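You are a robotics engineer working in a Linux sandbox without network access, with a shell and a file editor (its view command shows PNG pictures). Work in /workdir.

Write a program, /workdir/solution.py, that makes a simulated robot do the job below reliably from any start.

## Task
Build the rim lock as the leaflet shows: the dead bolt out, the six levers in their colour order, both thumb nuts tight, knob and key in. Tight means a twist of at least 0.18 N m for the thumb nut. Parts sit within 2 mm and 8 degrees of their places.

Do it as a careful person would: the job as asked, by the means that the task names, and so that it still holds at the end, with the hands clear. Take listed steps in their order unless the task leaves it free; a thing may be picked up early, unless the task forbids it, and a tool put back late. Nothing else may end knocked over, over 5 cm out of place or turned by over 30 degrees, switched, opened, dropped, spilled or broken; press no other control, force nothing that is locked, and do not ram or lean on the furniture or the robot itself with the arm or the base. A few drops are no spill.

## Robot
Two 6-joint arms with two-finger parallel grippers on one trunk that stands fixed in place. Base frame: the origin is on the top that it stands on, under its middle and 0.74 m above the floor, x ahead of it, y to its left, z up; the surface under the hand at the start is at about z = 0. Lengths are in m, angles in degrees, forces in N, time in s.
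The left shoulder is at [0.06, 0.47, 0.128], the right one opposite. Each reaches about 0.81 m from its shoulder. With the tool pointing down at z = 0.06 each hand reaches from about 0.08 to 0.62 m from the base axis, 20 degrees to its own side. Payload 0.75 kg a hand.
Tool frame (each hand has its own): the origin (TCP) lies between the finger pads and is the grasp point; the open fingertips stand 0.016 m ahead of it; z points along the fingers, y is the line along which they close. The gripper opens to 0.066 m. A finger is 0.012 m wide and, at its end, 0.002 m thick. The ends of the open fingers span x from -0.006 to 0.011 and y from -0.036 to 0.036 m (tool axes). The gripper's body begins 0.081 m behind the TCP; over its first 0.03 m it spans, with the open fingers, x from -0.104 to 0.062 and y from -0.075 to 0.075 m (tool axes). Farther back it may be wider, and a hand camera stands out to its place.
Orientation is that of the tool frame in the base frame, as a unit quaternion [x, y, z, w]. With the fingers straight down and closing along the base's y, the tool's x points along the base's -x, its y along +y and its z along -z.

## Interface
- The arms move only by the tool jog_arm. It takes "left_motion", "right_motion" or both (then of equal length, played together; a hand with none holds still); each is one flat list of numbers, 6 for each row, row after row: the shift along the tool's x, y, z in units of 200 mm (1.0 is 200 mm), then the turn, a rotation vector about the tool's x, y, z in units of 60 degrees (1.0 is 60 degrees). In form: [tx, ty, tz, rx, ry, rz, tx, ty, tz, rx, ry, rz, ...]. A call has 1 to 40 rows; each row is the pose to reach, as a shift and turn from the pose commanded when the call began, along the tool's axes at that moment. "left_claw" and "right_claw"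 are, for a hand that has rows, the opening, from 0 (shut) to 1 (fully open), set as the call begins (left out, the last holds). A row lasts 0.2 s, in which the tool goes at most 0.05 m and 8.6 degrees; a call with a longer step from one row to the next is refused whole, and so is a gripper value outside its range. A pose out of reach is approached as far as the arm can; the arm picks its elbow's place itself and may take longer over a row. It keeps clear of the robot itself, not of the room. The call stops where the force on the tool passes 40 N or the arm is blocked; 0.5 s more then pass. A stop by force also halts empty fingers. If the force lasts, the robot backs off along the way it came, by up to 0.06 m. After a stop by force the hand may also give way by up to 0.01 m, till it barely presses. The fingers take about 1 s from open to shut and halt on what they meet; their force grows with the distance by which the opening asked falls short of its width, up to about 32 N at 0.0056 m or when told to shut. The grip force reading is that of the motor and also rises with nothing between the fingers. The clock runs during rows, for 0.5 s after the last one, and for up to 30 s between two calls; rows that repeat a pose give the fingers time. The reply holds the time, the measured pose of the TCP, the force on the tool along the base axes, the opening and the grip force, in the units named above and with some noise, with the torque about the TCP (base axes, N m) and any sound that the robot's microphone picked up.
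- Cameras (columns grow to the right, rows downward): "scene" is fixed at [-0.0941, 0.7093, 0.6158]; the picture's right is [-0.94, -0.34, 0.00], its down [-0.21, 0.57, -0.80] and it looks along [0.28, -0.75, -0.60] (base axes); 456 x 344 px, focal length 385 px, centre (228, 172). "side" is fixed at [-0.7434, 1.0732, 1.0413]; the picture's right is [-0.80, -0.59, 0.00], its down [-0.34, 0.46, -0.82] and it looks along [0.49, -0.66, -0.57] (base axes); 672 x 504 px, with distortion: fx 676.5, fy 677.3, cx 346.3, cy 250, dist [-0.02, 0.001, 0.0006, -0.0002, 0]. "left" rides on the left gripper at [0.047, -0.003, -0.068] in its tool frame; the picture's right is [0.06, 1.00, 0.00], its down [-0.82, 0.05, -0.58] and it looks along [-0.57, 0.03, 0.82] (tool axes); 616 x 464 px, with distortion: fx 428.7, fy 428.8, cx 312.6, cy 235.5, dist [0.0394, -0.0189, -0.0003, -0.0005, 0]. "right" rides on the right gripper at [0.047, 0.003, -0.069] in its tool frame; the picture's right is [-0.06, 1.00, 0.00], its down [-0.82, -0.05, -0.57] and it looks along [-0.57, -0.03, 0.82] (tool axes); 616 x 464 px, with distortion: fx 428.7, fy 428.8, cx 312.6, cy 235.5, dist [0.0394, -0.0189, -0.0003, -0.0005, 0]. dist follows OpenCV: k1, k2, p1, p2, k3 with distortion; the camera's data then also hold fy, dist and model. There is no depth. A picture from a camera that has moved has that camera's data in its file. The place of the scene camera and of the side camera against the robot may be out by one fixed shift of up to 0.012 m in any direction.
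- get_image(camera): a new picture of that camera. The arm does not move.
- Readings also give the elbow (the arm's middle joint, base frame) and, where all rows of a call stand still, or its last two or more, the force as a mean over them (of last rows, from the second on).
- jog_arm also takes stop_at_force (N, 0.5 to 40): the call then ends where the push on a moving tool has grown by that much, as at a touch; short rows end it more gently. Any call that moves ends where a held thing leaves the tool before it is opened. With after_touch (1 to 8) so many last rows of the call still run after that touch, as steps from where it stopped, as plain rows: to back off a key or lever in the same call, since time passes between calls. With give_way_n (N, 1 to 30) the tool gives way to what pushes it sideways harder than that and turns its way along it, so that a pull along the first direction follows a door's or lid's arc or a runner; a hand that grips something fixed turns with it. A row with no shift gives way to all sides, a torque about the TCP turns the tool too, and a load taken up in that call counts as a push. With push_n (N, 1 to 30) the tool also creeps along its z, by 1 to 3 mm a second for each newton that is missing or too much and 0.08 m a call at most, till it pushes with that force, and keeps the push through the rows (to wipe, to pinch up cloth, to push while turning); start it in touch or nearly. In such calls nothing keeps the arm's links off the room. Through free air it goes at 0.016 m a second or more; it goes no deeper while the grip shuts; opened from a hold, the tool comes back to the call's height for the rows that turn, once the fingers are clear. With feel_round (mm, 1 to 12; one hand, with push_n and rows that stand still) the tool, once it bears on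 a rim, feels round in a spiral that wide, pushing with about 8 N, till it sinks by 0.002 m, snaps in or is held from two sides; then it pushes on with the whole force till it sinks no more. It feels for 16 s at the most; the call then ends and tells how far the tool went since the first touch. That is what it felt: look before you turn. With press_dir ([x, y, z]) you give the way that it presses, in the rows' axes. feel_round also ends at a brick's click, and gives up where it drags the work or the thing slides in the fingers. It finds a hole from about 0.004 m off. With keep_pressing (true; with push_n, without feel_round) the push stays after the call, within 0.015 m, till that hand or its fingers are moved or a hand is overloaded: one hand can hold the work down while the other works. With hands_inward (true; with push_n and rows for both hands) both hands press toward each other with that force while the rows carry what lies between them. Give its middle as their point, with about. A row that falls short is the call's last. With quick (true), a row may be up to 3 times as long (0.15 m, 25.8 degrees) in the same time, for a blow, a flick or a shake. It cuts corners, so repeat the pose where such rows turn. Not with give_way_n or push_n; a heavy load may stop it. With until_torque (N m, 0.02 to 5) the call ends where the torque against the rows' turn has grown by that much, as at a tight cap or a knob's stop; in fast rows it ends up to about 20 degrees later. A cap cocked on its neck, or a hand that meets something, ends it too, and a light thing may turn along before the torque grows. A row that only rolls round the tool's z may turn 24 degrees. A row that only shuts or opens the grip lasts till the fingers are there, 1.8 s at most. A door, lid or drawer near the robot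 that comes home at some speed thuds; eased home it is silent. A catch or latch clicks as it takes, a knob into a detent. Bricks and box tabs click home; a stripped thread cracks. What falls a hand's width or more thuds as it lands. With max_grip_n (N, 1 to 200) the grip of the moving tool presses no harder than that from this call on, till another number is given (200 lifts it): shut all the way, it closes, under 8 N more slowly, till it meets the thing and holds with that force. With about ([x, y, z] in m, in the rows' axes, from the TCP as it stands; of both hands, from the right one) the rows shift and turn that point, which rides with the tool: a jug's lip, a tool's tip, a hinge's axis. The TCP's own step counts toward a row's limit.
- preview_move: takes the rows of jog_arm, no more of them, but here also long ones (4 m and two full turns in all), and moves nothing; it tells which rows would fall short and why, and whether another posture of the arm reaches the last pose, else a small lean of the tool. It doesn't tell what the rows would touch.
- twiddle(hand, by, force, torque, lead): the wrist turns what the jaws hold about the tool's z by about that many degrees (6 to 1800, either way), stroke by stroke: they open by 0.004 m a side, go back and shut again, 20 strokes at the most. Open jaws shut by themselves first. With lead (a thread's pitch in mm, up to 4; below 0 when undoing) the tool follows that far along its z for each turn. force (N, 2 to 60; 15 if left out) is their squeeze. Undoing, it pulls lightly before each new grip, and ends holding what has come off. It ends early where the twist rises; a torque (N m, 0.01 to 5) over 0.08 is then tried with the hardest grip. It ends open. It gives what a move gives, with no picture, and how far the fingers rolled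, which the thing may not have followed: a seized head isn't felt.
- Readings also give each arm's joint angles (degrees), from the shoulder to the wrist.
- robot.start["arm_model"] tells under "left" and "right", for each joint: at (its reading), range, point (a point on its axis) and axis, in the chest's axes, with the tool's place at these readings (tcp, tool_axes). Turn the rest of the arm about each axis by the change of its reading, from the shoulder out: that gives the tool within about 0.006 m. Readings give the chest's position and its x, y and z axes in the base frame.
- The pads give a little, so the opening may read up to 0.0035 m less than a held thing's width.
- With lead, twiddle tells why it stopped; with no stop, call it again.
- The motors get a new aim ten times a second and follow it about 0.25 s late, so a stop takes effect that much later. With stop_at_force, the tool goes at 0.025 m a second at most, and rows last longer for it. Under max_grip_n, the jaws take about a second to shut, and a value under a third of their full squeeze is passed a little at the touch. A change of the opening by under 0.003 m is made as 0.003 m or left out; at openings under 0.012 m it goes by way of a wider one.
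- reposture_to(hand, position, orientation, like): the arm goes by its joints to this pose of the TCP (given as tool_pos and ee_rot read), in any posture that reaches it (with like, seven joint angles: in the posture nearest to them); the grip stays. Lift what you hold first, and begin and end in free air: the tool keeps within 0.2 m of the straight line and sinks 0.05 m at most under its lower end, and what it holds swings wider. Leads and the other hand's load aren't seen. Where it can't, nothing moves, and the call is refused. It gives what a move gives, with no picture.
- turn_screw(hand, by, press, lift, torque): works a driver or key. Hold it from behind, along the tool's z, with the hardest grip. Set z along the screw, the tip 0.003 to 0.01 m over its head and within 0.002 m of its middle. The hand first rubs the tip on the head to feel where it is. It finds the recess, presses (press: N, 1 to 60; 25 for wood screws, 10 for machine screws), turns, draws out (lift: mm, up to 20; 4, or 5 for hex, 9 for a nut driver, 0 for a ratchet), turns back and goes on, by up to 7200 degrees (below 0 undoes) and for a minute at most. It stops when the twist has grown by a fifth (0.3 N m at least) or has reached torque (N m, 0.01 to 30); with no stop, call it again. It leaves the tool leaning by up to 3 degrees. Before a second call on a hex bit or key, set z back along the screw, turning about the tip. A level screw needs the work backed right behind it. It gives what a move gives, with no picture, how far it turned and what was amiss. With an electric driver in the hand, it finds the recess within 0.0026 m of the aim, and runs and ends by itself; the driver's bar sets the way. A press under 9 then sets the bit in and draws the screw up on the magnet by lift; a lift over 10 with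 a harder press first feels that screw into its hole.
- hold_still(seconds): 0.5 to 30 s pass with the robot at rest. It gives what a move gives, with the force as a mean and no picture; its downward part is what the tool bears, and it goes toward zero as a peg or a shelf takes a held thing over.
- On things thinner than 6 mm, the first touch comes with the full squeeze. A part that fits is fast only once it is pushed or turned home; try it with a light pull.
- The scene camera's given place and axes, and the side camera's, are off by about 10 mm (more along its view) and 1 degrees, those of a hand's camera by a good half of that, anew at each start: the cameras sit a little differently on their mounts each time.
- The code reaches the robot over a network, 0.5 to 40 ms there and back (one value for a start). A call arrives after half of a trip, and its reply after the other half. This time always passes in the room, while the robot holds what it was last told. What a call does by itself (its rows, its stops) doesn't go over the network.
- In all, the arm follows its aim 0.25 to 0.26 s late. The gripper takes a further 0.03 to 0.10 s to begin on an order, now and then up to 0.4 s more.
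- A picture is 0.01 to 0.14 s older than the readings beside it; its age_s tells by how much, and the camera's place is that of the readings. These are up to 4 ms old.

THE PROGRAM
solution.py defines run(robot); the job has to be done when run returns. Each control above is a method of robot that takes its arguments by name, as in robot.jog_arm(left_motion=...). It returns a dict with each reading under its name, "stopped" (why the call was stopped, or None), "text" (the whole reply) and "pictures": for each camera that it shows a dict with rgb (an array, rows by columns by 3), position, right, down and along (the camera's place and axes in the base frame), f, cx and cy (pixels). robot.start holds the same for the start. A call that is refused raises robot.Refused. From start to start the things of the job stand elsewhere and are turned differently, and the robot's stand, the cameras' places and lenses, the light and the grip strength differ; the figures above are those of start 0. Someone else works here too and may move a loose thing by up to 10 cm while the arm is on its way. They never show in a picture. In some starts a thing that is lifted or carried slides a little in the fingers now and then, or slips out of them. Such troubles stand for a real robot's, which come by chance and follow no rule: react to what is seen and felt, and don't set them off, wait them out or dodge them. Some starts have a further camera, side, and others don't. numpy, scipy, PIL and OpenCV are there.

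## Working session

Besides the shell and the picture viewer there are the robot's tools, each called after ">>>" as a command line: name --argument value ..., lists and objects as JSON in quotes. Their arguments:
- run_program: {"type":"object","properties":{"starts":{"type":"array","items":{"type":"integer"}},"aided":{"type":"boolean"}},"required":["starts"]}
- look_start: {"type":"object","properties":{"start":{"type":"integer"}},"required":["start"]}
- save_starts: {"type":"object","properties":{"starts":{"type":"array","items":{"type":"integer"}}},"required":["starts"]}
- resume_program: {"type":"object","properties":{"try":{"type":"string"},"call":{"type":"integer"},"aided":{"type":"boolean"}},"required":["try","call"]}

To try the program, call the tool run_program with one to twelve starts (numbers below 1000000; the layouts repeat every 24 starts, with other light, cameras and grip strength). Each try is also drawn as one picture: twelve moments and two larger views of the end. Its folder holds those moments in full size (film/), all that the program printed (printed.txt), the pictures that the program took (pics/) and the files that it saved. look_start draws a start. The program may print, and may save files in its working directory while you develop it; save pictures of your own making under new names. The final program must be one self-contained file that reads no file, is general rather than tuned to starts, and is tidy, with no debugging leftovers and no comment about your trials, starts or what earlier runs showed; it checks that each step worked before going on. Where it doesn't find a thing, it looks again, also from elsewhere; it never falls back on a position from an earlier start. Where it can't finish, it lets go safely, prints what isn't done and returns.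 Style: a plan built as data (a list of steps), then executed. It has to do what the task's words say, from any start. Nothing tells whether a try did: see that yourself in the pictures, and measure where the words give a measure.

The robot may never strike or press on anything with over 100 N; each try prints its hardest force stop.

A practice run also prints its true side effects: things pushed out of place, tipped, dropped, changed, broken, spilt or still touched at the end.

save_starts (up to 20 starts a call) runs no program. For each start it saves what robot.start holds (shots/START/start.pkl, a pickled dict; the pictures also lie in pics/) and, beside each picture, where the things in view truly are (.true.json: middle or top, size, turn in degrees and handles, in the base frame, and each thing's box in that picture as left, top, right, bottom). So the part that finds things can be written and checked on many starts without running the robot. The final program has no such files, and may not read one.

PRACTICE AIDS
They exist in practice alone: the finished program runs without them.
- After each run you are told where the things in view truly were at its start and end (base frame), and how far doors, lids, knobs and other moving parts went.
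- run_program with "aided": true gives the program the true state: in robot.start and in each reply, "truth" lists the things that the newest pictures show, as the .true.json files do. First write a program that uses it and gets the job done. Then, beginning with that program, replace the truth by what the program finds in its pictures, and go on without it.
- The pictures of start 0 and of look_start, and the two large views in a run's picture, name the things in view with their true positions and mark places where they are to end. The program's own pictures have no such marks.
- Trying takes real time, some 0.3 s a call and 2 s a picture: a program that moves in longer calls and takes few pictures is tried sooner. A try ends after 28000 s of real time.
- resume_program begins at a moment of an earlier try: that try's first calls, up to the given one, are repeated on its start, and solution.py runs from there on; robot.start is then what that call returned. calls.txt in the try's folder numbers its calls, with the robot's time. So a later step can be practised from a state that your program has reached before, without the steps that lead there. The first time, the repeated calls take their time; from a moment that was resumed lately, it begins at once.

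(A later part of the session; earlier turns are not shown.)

```bash
cd /workdir && wc -l src/*.py dev/*.py && cat src/00_head.py src/10_shape.py src/20_picture.py
```

```text
   102 src/00_head.py
   132 src/10_shape.py
   131 src/20_picture.py
    63 src/25_chart.py
    48 src/30_kin.py
   181 src/40_models.py
   168 src/50_arm.py
   105 src/52_view.py
    39 src/55_calib.py
   136 src/60_rig.py
    72 src/65_kinds.py
   224 src/70_bench.py
    64 src/75_planner.py
   115 src/80_fitter.py
    25 src/90_plan.py
    31 dev/base0.py
    17 dev/cal0.py
    99 dev/data.py
    44 dev/explore.py
    44 dev/kin.py
    90 dev/lib.py
    13 dev/rec.py
    78 dev/rig0.py
    31 dev/x_calib.py
    38 dev/x_ctl.py
    37 dev/x_ctl2.py
    36 dev/x_ctl3.py
    27 dev/x_fric.py
    36 dev/x_parts.py
    34 dev/x_survey.py
  2260 total
"""Builds the rim lock as its leaflet shows.  Lengths are in mm and angles in degrees."""
import collections
import functools
import itertools

import cv2
import numpy as np
from scipy.optimize import least_squares
from scipy.spatial import ConvexHull
from scipy.spatial.transform import Rotation


# ---------------------------------------------------------------- poses

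def turn(axis, angle):
    c, s = np.cos(np.radians(angle)), np.sin(np.radians(angle))
    i, j = (axis + 1) % 3, (axis + 2) % 3
    m = np.eye(4)
    m[i, i], m[i, j], m[j, i], m[j, j] = c, -s, s, c
    return m


def rx(angle):
    return turn(0, angle)


def ry(angle):
    return turn(1, angle)


def rz(angle):
    return turn(2, angle)


def at(x, y, z):
    m = np.eye(4)
    m[:3, 3] = x, y, z
    return m


def pose(rotation, position):
    m = at(*position)
    m[:3, :3] = rotation[:3, :3]
    return m


def inv(m):
    return pose(m[:3, :3].T, -m[:3, :3].T @ m[:3, 3])


def apply(m, points):
    return np.asarray(points, float) @ m[:3, :3].T + m[:3, 3]


def from_step(step):
    """Pose from a shift and a rotation vector."""
    return pose(cv2.Rodrigues(np.radians(np.asarray(step[3:], float)))[0], step[:3])


def to_step(m):
    return np.r_[m[:3, 3], Rotation.from_matrix(m[:3, :3]).as_rotvec(degrees=True)]


def line(start, end, spacing=15):
    """Poses on the straight way from one pose to another, without the first."""
    step = to_step(inv(start) @ end)
    count = int(np.ceil(max(np.linalg.norm(step[:3]) / spacing, np.linalg.norm(step[3:]) / 10, 1e-6)))
    return [start @ from_step(step * (k + 1) / count) for k in range(count)]


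def raised(place, height):
    return at(0, 0, height) @ place


def carry(m):
    """Matrix that takes a small step in a thing's axes to the axes in which it has the pose m."""
    a = np.zeros((6, 6))
    a[:3, :3] = a[3:, 3:] = m[:3, :3]
    a[:3, 3:] = np.radians(np.cross(m[:3, 3], m[:3, :3].T).T)
    return a


def spread(*sigmas):
    return np.diag(np.square(np.array(sigmas, float)))


def unit(v):
    return v / np.maximum(np.linalg.norm(v, axis=-1, keepdims=True), 1e-12)


def heading(m):
    return np.degrees(np.arctan2(m[1, 0], m[0, 0]))


def lean(m):
    return np.degrees(np.arccos(np.clip(m[2, 2], -1, 1)))


def wrap(angle, period=360):
    return (angle + period / 2) % period - period / 2


# ---------------------------------------------------------------- edge models

def circle(x, y, radius, n=24, start=0):
    a = np.radians(start) + np.arange(n) * 2 * np.pi / n
    return np.c_[x + radius * np.cos(a), y + radius * np.sin(a)]


def rectangle(x0, x1, y0, y1, radius=0):
    if not radius:
        return np.array([(x1, y1), (x0, y1), (x0, y0), (x1, y0)], float)
    centres = rectangle(x0 + radius, x1 - radius, y0 + radius, y1 - radius)
    return np.vstack([circle(*c, radius, 16, 90 * k)[:5] for k, c in enumerate(centres)])


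class Shape:
    """The edges of a rigid thing, and convex solids that stand for its bulk."""

    def __init__(self):
        self.edges = np.zeros((0, 5, 3))  # two ends, the normals of two faces, (is sharp, 0, 0)
        self.corners = []
        self._solids = self._samples = self._packed = None

    def loft(self, rings, hole=False, solid=True, place=np.eye(4)):
        """A skin over counter-clockwise rings of equally many points, from the bottom up."""
        rings = apply(place, rings)
        ahead = np.roll(rings, -1, axis=1)
        side = unit(np.cross(ahead[1:] - rings[:-1], rings[1:] - ahead[:-1])) * (-1 if hole else 1)
        cap = np.broadcast_to(place[:3, 2], side[:1].shape)
        faces = np.concatenate([-cap, side, cap])
        for a, b, m, n in ((rings, ahead, faces[:-1], faces[1:]),
                           (rings[:-1], rings[1:], side, np.roll(side, 1, axis=1))):
            sharp = (np.sum(m * n, axis=-1, keepdims=True) < 0.85) * np.array([1., 0, 0])
            self.edges = np.vstack([self.edges, np.stack([a, b, m, n, sharp], axis=2).reshape(-1, 5, 3)])
        if solid and not hole:
            self.corners.append(rings.reshape(-1, 3))
        return self

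    def prism(self, outline, z0, z1, **how):
        return self.loft([np.c_[outline, np.full(len(outline), z)] for z in (z0, z1)], **how)

    def box(self, x0, x1, y0, y1, z0, z1, **how):
        return self.prism(rectangle(x0, x1, y0, y1), z0, z1, **how)

    def lathe(self, x, y, profile, **how):
        return self.loft([np.c_[circle(x, y, r), np.full(24, z)] for r, z in profile], **how)

    def rod(self, x, y, radius, z0, z1, **how):
        return self.lathe(x, y, [(radius, z0), (radius, z1)], **how)

    def mark(self, points, normal=(0, 0, 1)):
        """An open line drawn on a face."""
        rows = [[a, b, normal, normal, (1, 0, 0)] for a, b in zip(points, points[1:])]
        self.edges = np.vstack([self.edges, np.array(rows, float)])
        return self

    def bulk(self, x0, x1, y0, y1, z0, z1):
        self.corners.append(np.array(list(itertools.product((x0, x1), (y0, y1), (z0, z1))), float))
        return self

    def add(self, other, place=np.eye(4), edges=True):
        if edges:
            moved = other.edges.copy()
            moved[:, :2] = apply(place, moved[:, :2])
            moved[:, 2:4] = moved[:, 2:4] @ place[:3, :3].T
            self.edges = np.vstack([self.edges, moved])
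        self.corners += [apply(place, c) for c in other.corners]
        return self

    @property
    def solids(self):
        if self._solids is None:
            self._solids = [np.unique(ConvexHull(c).equations.round(5), axis=0) for c in self.corners]
        return self._solids

    @property
    def hull(self):
        return np.vstack(self.corners)

    def separations(self, other, place):
        """How far each solid of another shape, at this place, lies outside the best face of each of these."""
        for shape in (self, other):
            if shape._packed is None:
                shape._packed = [(np.vstack(rows), np.cumsum([0] + [len(r) for r in rows[:-1]]))
                                 for rows in (shape.solids, shape.corners)]
        (planes, solids), (corners, others) = self._packed[0], other._packed[1]
        outside = planes[:, :3] @ apply(place, corners).T + planes[:, 3:]
        return np.maximum.reduceat(np.minimum.reduceat(outside, others, axis=1), solids, axis=0)

    def gap(self, other, place):
        """A lower bound for the distance to another shape that has this place in this one's axes."""
        return np.maximum(self.separations(other, place), other.separations(self, inv(place)).T).min()

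    @property
    def samples(self):
        """Points about a millimetre apart on the edges: the edge of each, and how far along it."""
        if self._samples is None:
            length = np.linalg.norm(self.edges[:, 1] - self.edges[:, 0], axis=1)
            counts = np.ceil(length / np.clip(length / 30, 1.0, 4.0)).astype(int) * (length > 0.05)
            index = np.repeat(np.arange(len(counts)), counts)
            self._samples = index, np.concatenate([(np.arange(n) + 0.5) / max(n, 1) for n in counts])
        return self._samples

    def points(self, index, along):
        return self.edges[index, 0] + along[:, None] * (self.edges[index, 1] - self.edges[index, 0])

    def seen_from(self, eye, most=2000):
        """The edge samples that face the eye and that the thing's own bulk leaves in sight."""
        index, along = self.samples
        points, edges = self.points(index, along), self.edges[index]
        toward = unit(eye - points)
        facing = np.einsum("nkj,nj->nk", edges[:, 2:4], toward)
        keep = np.where(edges[:, 4, 0] > 0, facing.max(axis=1) > 0.06, facing[:, 0] * facing[:, 1] < 0)
        keep = np.flatnonzero(keep & (np.abs(np.sum(unit(edges[:, 1] - edges[:, 0]) * toward, axis=1)) < 0.98))
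        keep = keep[np.linspace(0, len(keep) - 1, min(len(keep), most)).astype(int)]
        keep = keep[~self.hides(eye, points[keep])]
        return index[keep], along[keep]

    def hides(self, eye, points, margin=-0.12):
        """Which of the points the bulk, grown by the margin, hides from the eye."""
        hidden = np.zeros(len(points), bool)
        for planes in self.solids:
            a = planes[:, :3] @ eye + planes[:, 3] - margin
            b = points @ planes[:, :3].T + planes[:, 3] - margin
            near = ~((a > 0) & (b > 0)).any(axis=1)
            b = b[near]
            t = a / np.where(a == b, 1e-9, a - b)
            enter = np.where((a > 0) & (b <= 0), t, 0).max(axis=1)
            leave = np.where((a <= 0) & (b > 0), t, 1).min(axis=1)
            hidden[near] |= enter < leave
        return hidden


# ---------------------------------------------------------------- pictures

class Fit:
    """A pose in the camera, what the picture alone says about it, and how well the edges matched."""

    def __init__(self, place, info=np.zeros((6, 6)), pull=np.zeros(6), score=0.0, count=0):
        self.place, self.info, self.pull, self.score, self.count = place, info, pull, score, count
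        self.evidence = count * (score - 0.25)


class Picture:
    """An undistorted picture in which edge models are found."""

    def __init__(self, shot):
        self.focal = np.array([shot["f"], shot.get("fy", shot["f"])])
        self.centre = np.array([shot["cx"], shot["cy"]])
        self.size = shot["rgb"].shape[1::-1]
        lens = np.array([[self.focal[0], 0, self.centre[0]], [0, self.focal[1], self.centre[1]], [0, 0, 1]])
        maps = cv2.initUndistortRectifyMap(lens, np.array(shot.get("dist", np.zeros(5)), float), None, lens,
                                           self.size, cv2.CV_32FC1)
        raw = cv2.remap(shot["rgb"].astype(np.float32), *maps, cv2.INTER_CUBIC, borderMode=cv2.BORDER_REPLICATE)
        self.rgb = cv2.GaussianBlur(np.clip(raw, 0, 255), (0, 0), 0.8)
        self.slopes = [cv2.Scharr(self.rgb, cv2.CV_32F, *d) / 32 for d in ((1, 0), (0, 1))]
        level = cv2.GaussianBlur(self.rgb.mean(axis=2), (0, 0), 2)
        self.grain = float(np.percentile(np.linalg.norm(self.slopes[0], axis=2), 35))
        self.faint = (0.5 + 1.6 * self.grain + 0.02 * level).astype(np.float32)
        axes = np.c_[shot["right"], shot["down"], shot["along"]]
        self.given = pose(Rotation.from_matrix(axes).as_matrix(), np.array(shot["position"]) * 1000)

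    def project(self, points):
        return points[..., :2] / np.maximum(points[..., 2:], 1e-3) * self.focal + self.centre

    def rays(self, pixels):
        flat = (np.asarray(pixels, float) - self.centre) / self.focal
        return np.concatenate([flat, np.ones_like(flat[..., :1])], axis=-1)

    def inside(self, pixels, border=4):
        return np.all((pixels > border) & (pixels < np.array(self.size) - 1 - border), axis=-1)

    @staticmethod
    def read(layer, pixels):
        pixels = pixels.astype(np.float32)
        return cv2.remap(layer, pixels[..., 0], pixels[..., 1], cv2.INTER_LINEAR, borderMode=cv2.BORDER_REPLICATE)

    def clear(self, seen, blockers):
        """Which points, given in the camera, are in the picture and behind no blocker: (shape, place, margin)."""
        keep = (seen[:, 2] > 20) & self.inside(self.project(seen))
        for other, where, margin in blockers:
            k = np.flatnonzero(keep)
            keep[k] = ~other.hides(inv(where)[:3, 3], apply(inv(where), seen[k]), margin)
        return keep

    def visible(self, shape, place, blockers=()):
        index, along = shape.seen_from(inv(place)[:3, 3])
        keep = self.clear(apply(place, shape.points(index, along)), blockers)
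        return index[keep], along[keep]

    def outline(self, shape, place, index, along):
        """Pixels of edge samples, and the edges' normals there."""
        points = shape.points(index, along)
        pixels = self.project(apply(place, points))
        ahead = self.project(apply(place, points + 0.1 * unit(shape.edges[index, 1] - shape.edges[index, 0])))
        return points, pixels, unit(ahead - pixels)[:, ::-1] * [1, -1]

    def across(self, pixels, normals):
        """Slope across edges with these normals, and how sure it is (0 to 1) that one runs there."""
        gx, gy = (self.read(s, pixels) for s in self.slopes)
        nx, ny = normals[:, None, :1], normals[:, None, 1:]
        slope = np.linalg.norm(gx * nx + gy * ny, axis=-1)
        clean = np.maximum(slope - 1.2 * np.linalg.norm(gy * nx - gx * ny, axis=-1), 0) ** 2
        return slope, clean / (clean + self.read(self.faint, pixels) ** 2)

    def edges_near(self, pixels, normals, reach):
        """For each sample the offsets of the edges found along its normal, and their weights."""
        offsets = np.arange(-int(reach) - 1, int(reach) + 2, dtype=float)
        slope, sure = self.across(pixels[:, None] + offsets[None, :, None] * normals[:, None], normals)
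        a, b, c = slope[:, :-2], slope[:, 1:-1], slope[:, 2:]
        peak = (b > a) & (b >= c)
        fine = np.where(peak, 0.5 * (a - c) / np.minimum(a - 2 * b + c, -1e-6), 0)
        return offsets[1:-1] + fine, peak * sure[:, 1:-1]

    def rates(self, place, points, normals):
        """How many pixels each sample moves along its normal for a step of the shape in its own axes."""
        seen = apply(place, points)
        scaled = normals * self.focal / seen[:, 2:]
        g = np.c_[scaled, -np.sum(scaled * seen[:, :2], axis=1) / seen[:, 2]] @ place[:3, :3]
        return np.c_[g, np.radians(np.cross(points, g))]

    def fit(self, shape, start, cov, blockers=(), reach=6.0, prior=None):
        """Pulls the shape onto the edges within reach pixels, held to the prior pose by cov."""
        stiff, prior = np.linalg.inv(cov), start if prior is None else prior
        place, index = start, None
        for width in [w for w in (16, 9, 5, 2.5) if w < reach] + [1.4, 0.8]:
            if index is None or width > 2:
                index, along = self.visible(shape, place, blockers)
            if len(index) < 8:
                return Fit(start)
            points, pixels, normals = self.outline(shape, place, index, along)
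            offsets, sure = self.edges_near(pixels, normals, 2.5 * width + 1)
            rates, rows = self.rates(place, points, normals), np.arange(len(index))
            # the samples of one edge err together, and so count for less than their number
            share = 1 / (0.25 + 0.03 * np.bincount(index)[index]) / max(1.0, (width / 2) ** 2)
            away, step = to_step(inv(prior) @ place), np.zeros(6)
            for _ in range(5):
                miss = offsets - (rates @ step)[:, None]
                weights = sure / (1 + (miss / width) ** 2) ** 2
                best = weights.argmax(axis=1)
                w = weights[rows, best] * share
                info = rates.T @ (rates * w[:, None])
                step = np.linalg.solve(info + stiff, rates.T @ (w * offsets[rows, best]) - stiff @ away)
            place = place @ from_step(step)
        miss = offsets[rows, best] - rates @ step
        score = np.mean(sure[rows, best] * np.exp(-0.5 * (miss / 0.9) ** 2))
        return Fit(place, info, rates.T @ (w * miss), float(score), len(index))

    def slide(self, shape, place, reach, blockers=(), keep=1):
        """The best places of the shape when it is shifted across the view by up to reach pixels."""
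        index, along = self.visible(shape, place, blockers)
        if len(index) < 8:
            return []
        pick = np.linspace(0, len(index) - 1, min(len(index), 260)).astype(int)
        points, pixels, normals = self.outline(shape, place, index[pick], along[pick])
        steps = np.arange(-reach, reach + 1, 2.0)
        shifts = np.stack(np.meshgrid(steps, steps), axis=-1).reshape(-1, 2)
        score = self.across(pixels[:, None] + shifts[None], normals)[1].mean(axis=0).reshape(len(steps), -1)
        peaks = np.flatnonzero(score >= cv2.dilate(score, np.ones((5, 5), np.uint8)))
        depth = apply(place, points)[:, 2].mean()
        return [(score.flat[k], at(*(shifts[k] / self.focal * depth), 0) @ place)
                for k in peaks[np.argsort(-score.flat[peaks])[:keep]]]
```

```bash
cd /workdir && cat src/25_chart.py src/30_kin.py src/40_models.py
```

```text
SIGHT = 520  # as far as the hands' cameras are trusted


class Chart:
    """Pictures laid flat on a level plane, as maps of how surely an edge of each direction runs there."""

    DIRECTIONS = 12

    def __init__(self, views, centre, reach, cell, things, bold=1.0):
        self.centre, self.cell, self.half = np.array(centre, float), cell, int(np.ceil(reach / cell))
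        self.eye = views[0].camera[:3, 3] if len(views) == 1 else self.centre + [0, 0, 1e5]
        steps = np.arange(-self.half, self.half + 1) * cell
        grid = self.centre + np.stack([*np.meshgrid(steps, steps), np.zeros((len(steps),) * 2)], axis=-1)
        self.maps = count = 0
        for view in views:
            seen = apply(inv(view.camera), grid)
            coarse = seen[::3, ::3].reshape(-1, 3)
            valid = view.clear(coarse, view.blockers(things)) & (np.linalg.norm(coarse, axis=1) < SIGHT)
            valid = cv2.erode(valid.reshape(seen[::3, ::3].shape[:2]).astype(np.uint8), None)
            valid = cv2.resize(valid, grid.shape[:2], interpolation=cv2.INTER_NEAREST)
            self.maps, count = self.maps + self.edge_maps(view, seen, valid, bold), count + valid
        self.maps = np.where(count > 0, self.maps / np.maximum(count, 1), 0.1).astype(np.float32)

    def edge_maps(self, view, seen, valid, bold):
        blur = 0.5 * self.cell * view.focal[0] / (1.2 * abs(view.camera[2, 3] - self.centre[2]))
        rgb = view.read(cv2.GaussianBlur(view.rgb, (0, 0), blur) if blur > 0.7 else view.rgb, view.project(seen))
        gx, gy = (cv2.Scharr(rgb, cv2.CV_32F, *d) / 32 for d in ((1, 0), (0, 1)))
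        faint = bold * (0.6 + 1.6 * view.grain / max(1.0, blur) + 0.025 * rgb.mean(axis=2))
        xx, xy, yy = (np.sum(a * b, axis=2) for a, b in ((gx, gx), (gx, gy), (gy, gy)))
        angles = (np.arange(self.DIRECTIONS) * np.pi / self.DIRECTIONS).astype(np.float32)[:, None, None]
        slopes = np.sqrt(np.abs(xx * np.cos(angles) ** 2 + xy * np.sin(2 * angles) + yy * np.sin(angles) ** 2))
        clean = np.maximum(slopes - 1.3 * np.roll(slopes, self.DIRECTIONS // 2, axis=0), 0) ** 2
        maps = []
        for sure in (clean / (clean + faint ** 2) * valid).astype(np.float32):
            sure = cv2.GaussianBlur(cv2.dilate(sure, np.ones((2, 2), np.uint8), anchor=(0, 0)), (0, 0), 0.7)
            sure = cv2.warpAffine(sure, np.float32([[1, 0, 0.5], [0, 1, 0.5]]), sure.shape)
            maps.append((sure - 0.7 * cv2.GaussianBlur(sure, (0, 0), 6)) * valid)
        return np.array(maps)

    def flatten(self, points):
        """Where points in the room show on the chart, in cells."""
        rays = points - self.eye
        flat = self.eye + rays * ((self.centre[2] - self.eye[2]) / rays[:, 2:])
        return (flat - self.centre)[:, :2] / self.cell + self.half

    def sweep(self, shape, places, reach, keep=3):
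        """The best matches, as (score, place), when each of the places is shifted level by up to reach."""
        n, found = int(np.ceil(reach / self.cell)), []
        maps = np.pad(self.maps, ((0, 0), (n, n), (n, n)), constant_values=0.1)
        for place in places:
            index, along = shape.seen_from(apply(inv(place), self.eye), most=160)
            cells = self.flatten(apply(place, shape.points(index, along)))
            ahead = self.flatten(apply(place, shape.points(index, along + 0.01))) - cells
            bins = np.round(np.arctan2(ahead[:, 0], -ahead[:, 1]) / np.pi * self.DIRECTIONS).astype(int)
            score = np.zeros((2 * n + 1, 2 * n + 1), np.float32)
            for (x, y), k in zip(np.clip(np.round(cells).astype(int), 0, 2 * self.half), bins % self.DIRECTIONS):
                score += maps[k, y:y + 2 * n + 1, x:x + 2 * n + 1]
            peaks = np.argwhere(score >= cv2.dilate(score, np.ones((7, 7), np.uint8)))
            for y, x in peaks[np.argsort(-score[tuple(peaks.T)])[:keep]]:
                found.append((score[y, x] / max(len(index), 1), at((x - n) * self.cell, (y - n) * self.cell, 0) @ place))
        return sorted(found, key=lambda match: -match[0])


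# ---------------------------------------------------------------- arm geometry

SHOULDER = {"left": (60, 470, 128), "right": (60, -470, 128)}
JOINT_SIGN = {"left": np.array([-1, 1, 1, -1, 1, -1]), "right": np.ones(6)}
JOINT_LOW = np.array([-175, -104, 2, -175, -105, -175])
JOINT_HIGH = np.array([175, 70, 178, 175, 126, 175])
ELBOW_OFFSET, UPPER_ARM, FOREARM, HAND = 59.5, 300.0, 300.0, 199.7
DOWN = ry(180)


def links(side, q):
    """The frame behind each joint, and last the tool's."""
    frames = [at(*SHOULDER[side]) @ rz(q[0])]
    for step in (ry(q[1]), at(ELBOW_OFFSET, 0, UPPER_ARM) @ ry(q[2]), at(0, 0, FOREARM) @ rz(q[3]),
                 ry(q[4]), rz(q[5]), at(0, 0, HAND)):
        frames.append(frames[-1] @ step)
    return frames


def tool_pose(side, q):
    return links(side, q)[-1]


def joint_angles(side, tool):
    """Joint angles for a tool pose, with the elbow up and the wrist bent down; None when out of reach."""
    wrist = tool[:3, 3] - HAND * tool[:3, 2] - SHOULDER[side]
    upper = np.hypot(ELBOW_OFFSET, UPPER_ARM)
    cosine = (wrist @ wrist - upper ** 2 - FOREARM ** 2) / (2 * upper * FOREARM)
    if abs(cosine) > 1:
        return None
    bend, offset = np.arccos(cosine), np.arctan2(ELBOW_OFFSET, UPPER_ARM)
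    rise = np.arctan2(np.hypot(*wrist[:2]), wrist[2]) - np.arctan2(FOREARM * np.sin(bend), upper + FOREARM * cosine)
    q = np.degrees([np.arctan2(wrist[1], wrist[0]), rise - offset, bend + offset])
    w = (rz(q[0]) @ ry(q[1] + q[2]))[:3, :3].T @ tool[:3, :3]
    return np.r_[q, np.degrees([np.arctan2(w[1, 2], w[0, 2]), np.arccos(np.clip(w[2, 2], -1, 1)),
                                np.arctan2(w[2, 1], -w[2, 0])])]


def joint_room(q):
    return -np.inf if q is None else min((q - JOINT_LOW).min(), (JOINT_HIGH - q).min())


def joint_rates(frames, place):
    """The step of a thing that rides on the tool, in its own axes, for a degree of each joint."""
    back = inv(place)
    return np.array([carry(back @ f)[:, 3 + axis] for f, axis in zip(frames, (2, 1, 1, 2, 1, 2))]).T


# ---------------------------------------------------------------- the robot's shapes

@functools.lru_cache(maxsize=None)
def fingers_shape(width):
    shape = Shape()
    for sign in (1, -1):
        def side(points):
            return (np.array(points, float) + [0, width / 2, 0]) * [1, sign, 1]
        root = [(16.38, 4.49, -25), (16.78, 19.81, -25), (-16.09, 19.81, -25), (-16.09, 3.94, -25)]
        tip = [(8.55, 0, 16.42), (8.55, 1.51, 16.49), (-1.36, 1.51, 16.3), (-1.36, -0.11, 16.3)]
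        finger = Shape().loft(side([root, tip])[:, ::sign], solid=False)
        finger.edges = finger.edges[finger.edges[:, :2, 2].max(axis=1) > -25]
        shape.add(finger.mark(side([(6.83, 4.2, -25), (2.25, 1.78, -1.1), (-6.32, 4.13, -25)]), (0, -sign, 0)))
    return shape


@functools.lru_cache(maxsize=None)
def fingers_bulk(width, cuts=(0, 61)):
    """Both fingers and their carriages; each finger is cut in pieces at these distances from its tip."""
    shape = Shape()
    for sign in (1, -1):
        rings = [[(x, y, FINGER_TIP - s) for x in (-1.4 - 0.36 * s, 8.6 + 0.2 * s) for y in (0.1 * s, 1.5 + 0.446 * s)]
                 for s in cuts]
        pieces = [a + b for a, b in zip(rings, rings[1:])] + [list(itertools.product((-26, 26), (5, 33), (-30, -81)))]
        shape.corners += [(np.array(piece) + [0, width / 2, 0]) * [1, sign, 1] for piece in pieces]
    return shape


@functools.lru_cache(maxsize=None)
def hand_bulk(width):
    """The fingers as they are, and the rail, the two cameras and the wrist with a margin."""
    shape = Shape().add(fingers_bulk(width, (0, 4, 9, 16, 26, 40, 61)))
    shape.bulk(-40, 40, -80, 80, -118, -76).bulk(30, 68, -16, 16, -96, -64).bulk(-46, 46, -46, 46, -230, -112)
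    shape.corners.append(np.array([(x, y, z) for x, z in ((-112, -88), (-122, -115), (-70, -145), (-35, -140), (-35, -105))
                                   for y in (-32, 32)], float))
    return shape


def stand_bulk():
    """The table top, the robot's leaning pole and the bases of its arms."""
    shape = Shape().bulk(-900, 900, -900, 900, -50, 0).rod(0, 0, 55, 0, 38).rod(0, 0, 48, 38, 102)
    shape.loft([np.c_[circle(x, 0, 25, 8), np.full(8, z)] for x, z in ((0, 90), (-190, 700))])
    for x, y, _ in SHOULDER.values():
        shape.rod(x, y, 102, 0, 10).rod(x, y, 66, 0, 78).rod(x, y, 54, 78, 200).bulk(x - 210, x, y - 50, y + 50, 0, 62)
    return shape


# ---------------------------------------------------------------- the shapes of the lock and its boards

def case_shape():
    """The case on its base plate, with the origin in the middle of the top of its walls."""
    s, plate, floor = Shape(), -26.65, FLOOR
    s.prism(rectangle(-92.1, 92.1, -58.1, 58.1, 2), -32, plate)
    for a, b in itertools.product((-1, 1), repeat=2):
        s.prism(circle(82 * a, 47 * b, 4.33, 6, 30), plate, -22.3, solid=False)
        end = 40 if a == b == 1 else 30
        bracket = np.array([(69.1, 53.1), (45.9, 53.1), (45.9, 46.3), (62.3, 46.3), (62.3, end), (69.1, end)])
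        s.prism((bracket * [a, b])[::a * b], plate, -16.6, solid=False)
    inside = [(62, -17.4), (58.9, -17.4), (58.9, -42.9), (-58.9, -42.9), (-58.9, 42.9), (58.9, 42.9), (58.9, 38.4)]
    s.prism(np.vstack([[(62, 38.4)], rectangle(-62.05, 62.05, -46.05, 46.05, 2.5), inside]), floor, 0, solid=False)
    for x0, x1, y0, y1 in ((-61, 61, 43, 46), (-61, 61, -46, -43), (-62, -59, -43, 43), (59, 62, -43, -17.5),
                           (59, 62, 38.5, 43)):
        s.bulk(x0, x1, y0, y1, plate, 0)
    s.bulk(-61, 62, -45, 45, plate, floor).box(58.9, 62.05, 5.4, 17.65, floor, 0)
    s.mark([(62, -17.4, floor), (62, 5.4, floor)]).mark([(62, 17.65, floor), (62, 38.4, floor)])
    s.mark(np.c_[circle(*FOLLOWER_HOLE, 6.43)[[*range(24), 0]], np.full(25, floor)])
    for stud in STUDS:
        s.rod(*stud, 5.07, floor, 0).lathe(*stud, [(2.22, 0), (2.22, 11), (1.6, 12)])
    s.rod(*PIVOT, 1.75, floor, 0).rod(*KEY_PIN, 1.57, floor, -4.1).box(-51.15, -47.5, 20.9, 35.1, floor, -3.5)
    cradle = [(-7.8, floor), (7.8, floor), (7.8, -9.2), (5, -9.2), (5, -14.9), (-5, -14.9), (-5, -9.2), (-7.8, -9.2)]
    for x in (-19.5, -43.05):
        s.prism(np.array(cradle), x - 2.4, x + 2.4, place=at(0, 28, 0) @ rz(90) @ rx(90), solid=False)
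        s.bulk(x - 2.4, x + 2.4, 20.2, 35.8, floor, -14.9)
    return s


def dead_bolt_shape():
    plate = np.array([(22.3, 11), (-59.75, 11), (-59.75, -11), (-16.55, -11), (-14.8, -6.1), (-7.9, -6.1), (-6.3, -11),
                      (22.3, -11)])
    s = Shape().prism(plate, 0, 3, solid=False).bulk(-59.7, 22.3, -6, 11, 0, 3)
    s.edges = s.edges[s.edges[:, :2, 0].min(axis=1) < 22]
    s.prism(rectangle(-52.95, -34.55, -3.1, 3.1, 2), 0, 3, hole=True).box(22.3, 59.75, -10.7, 10.7, 0, 17.5)
    return s.lathe(STUMP, 0, [(2.1, 3), (2.1, 20.55), (1.2, 21.55)])


def lever_shape():
    """A lever without its belly and gate, which differ from one to the next."""
    nose, top = rectangle(0, 57.9, -12, 12, 2.5), LEVER_THICKNESS
    tail = [(6, 12), (-6.5, 8.5), (-8, 6.7), (-8, -6.7), (-6.5, -8.5), (6, -12), (20.9, -12), (42, -12)]
    s = Shape().prism(np.vstack([nose[:5], tail, nose[15:]]), 0, top, solid=False).rod(0, 0, 3.27, 0, top, hole=True)
    s.edges = s.edges[(s.edges[:, :2, 0].min(axis=1) < 20) | (s.edges[:, :2, 0].max(axis=1) > 43)]
    s.bulk(6, 57, -11.9, 11.9, 0, top).bulk(-7, 6, -8.4, 8.4, 0, top)
    lines = [[(7, -12), (7, 12)], [(20.9, -12), (20.9, -7.45), (29.9, -7.45), (29.9, 12)]]
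    lines += [[(a, 3.8), (b, 3.8), (b, -3.8), (a, -3.8)] for a, b in ((38.5, 33.2), (45.5, 50.6))]
    for line in lines:
        s.mark([(x, y, top) for x, y in line])
    return s


def ring_shape(outer, inner, z0, z1):
    return Shape().rod(0, 0, outer, z0, z1).rod(0, 0, inner, z0, z1, hole=True)


def latch_shape():
    frame = np.array([(-44.7, 0), (27, 0), (27, 17.5), (9.1, 17.5), (9.1, 6), (-38.95, 6), (-38.95, 16.8), (-44.7, 16.8)])
    s = Shape().prism(frame, -13, 13, place=rx(90), solid=False).box(-38.95, 3, -8.9, 8.9, 0, 6, hole=True)
    s.bulk(-44.7, -39, -13, 13, 0, 16.8).bulk(9.1, 27, -13, 13, 0, 17.5).bulk(3, 9.1, -13, 13, 0, 6)
    s.bulk(-39, 3, 8.9, 13, 0, 6).bulk(-39, 3, -13, -8.9, 0, 6)
    return s.prism(np.array([(27, 0), (44.7, 0), (44.7, 1.7), (31.5, 17.8), (27, 17.8)]), -10, 10, place=rx(90))


def follower_shape():
    s = Shape().rod(0, 0, 8.25, 0, 21.8).rod(0, 0, 6.1, -2.4, 0).box(-3.7, 3.7, -3.7, 3.7, -2.4, 21.8, hole=True)
    return s.box(-15.55, -4.3, -7.05, 7.05, 0, 9)


def cover_shape():
    top = COVER_THICKNESS
    arc = circle(-1.95, -30.1, 3.92, 18, -60)[:16]
    s = Shape().prism(rectangle(-62, 62, -46.2, 46.2, 3.5), top - 0.05, top, solid=False).bulk(-61, 61, -45, 45, 0, top)
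    for hole in (np.vstack([arc, [(-3.85, -42.65), (-0.05, -42.65)]]), *(circle(*stud, 2.7) for stud in STUDS)):
        s.mark(np.c_[np.vstack([hole, hole[:1]]), np.full(len(hole) + 1, top)])
    s.lathe(*FOLLOWER_HOLE, [(14, top), (14, 14), (13, 15)])
    return s.lathe(*FOLLOWER_HOLE, [(5, 14), (6.27, 15)], hole=True)


def nut_shape():
    return Shape().rod(0, 0, 12.45, 3.5, 12.25).rod(0, 0, 6.9, 0, 3.5).rod(0, 0, 2.87, 0, 12.25, hole=True)


def key_shape():
    upright = rz(90) @ rx(90)
    s = Shape().rod(0, 0, 3.38, 0, 38.6).box(-1.5, 1.5, -11.6, -2, 0.3, 8.9)
    s.prism(rectangle(-13.9, 13.9, 38.6, 60.4, 8.95), -2.05, 2.05, place=upright)
    return s.rod(0, 52.5, 3.4, -2.05, 2.05, hole=True, place=upright)


def knob_shape():
    s = Shape().lathe(0, 0, [(18.7, 50.7), (19.9, 54.3), (19.9, 61.65), (17, 65.7), (8, 67.5)])
    return s.box(-3.34, 3.34, -3.34, 3.34, 0, 34.8).lathe(0, 0, [(8.8, 34.8), (7.1, 50.7)])


def spring_shape():
    return Shape().rod(0, 0, 4.5, -15, 15, place=ry(90))


def board_shape(length, width):
    """A board on the table, with the origin in the middle of its top."""
    return Shape().box(-length / 2, length / 2, -width / 2, width / 2, -BOARD_HEIGHT, 0)


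def parts_board_shape():
    s = board_shape(219, 199.3).add(ring_shape(10.9, 5.25, 0, 36.3), at(-70.2, 62, 0))
    s.add(ring_shape(9.75, 6.6, 0, 4.4), at(73.9, 0, 0))
    for x, y in itertools.product((60, 82), (-62.4, -49.6)):
        s.box(x - 2, x + 2, y - 1.5, y + 1.5, 0, 4.4)
    return s


def strip_shape():
    s = board_shape(190, 60)
    for x in (-60, 0, 60):
        s.rod(x, 0, 2, 0, 4)
    return s


def leaflet_shape(height=297):
    """The leaflet on its easel, with the origin in the middle of its lower edge."""
    face = rx(60)
    corners = apply(face, [(-210, height, 0), (-210, 0, 0), (210, 0, 0), (210, height, 0)])
    s = Shape().mark(corners, face[:3, 2])
    s.corners.append(np.vstack([corners, [(-210, 200, 0), (210, 200, 0)]]))
    return s


FINGER_TIP, PAD_MIDDLE = 16.4, 3.6  # in the hand's z and x
CASE_HEIGHT, FLOOR, BOARD_HEIGHT = 32.0, -22.45, 12.0
PIVOT, KEY_PIN, FOLLOWER_HOLE, STUDS = (-34, -6), (-2.05, -29.6), (8, 28), ((47, -33), (-48, -33))
STUMP, LEVER_THICKNESS, COVER_THICKNESS = -1.85, 2.5, 2.5
```

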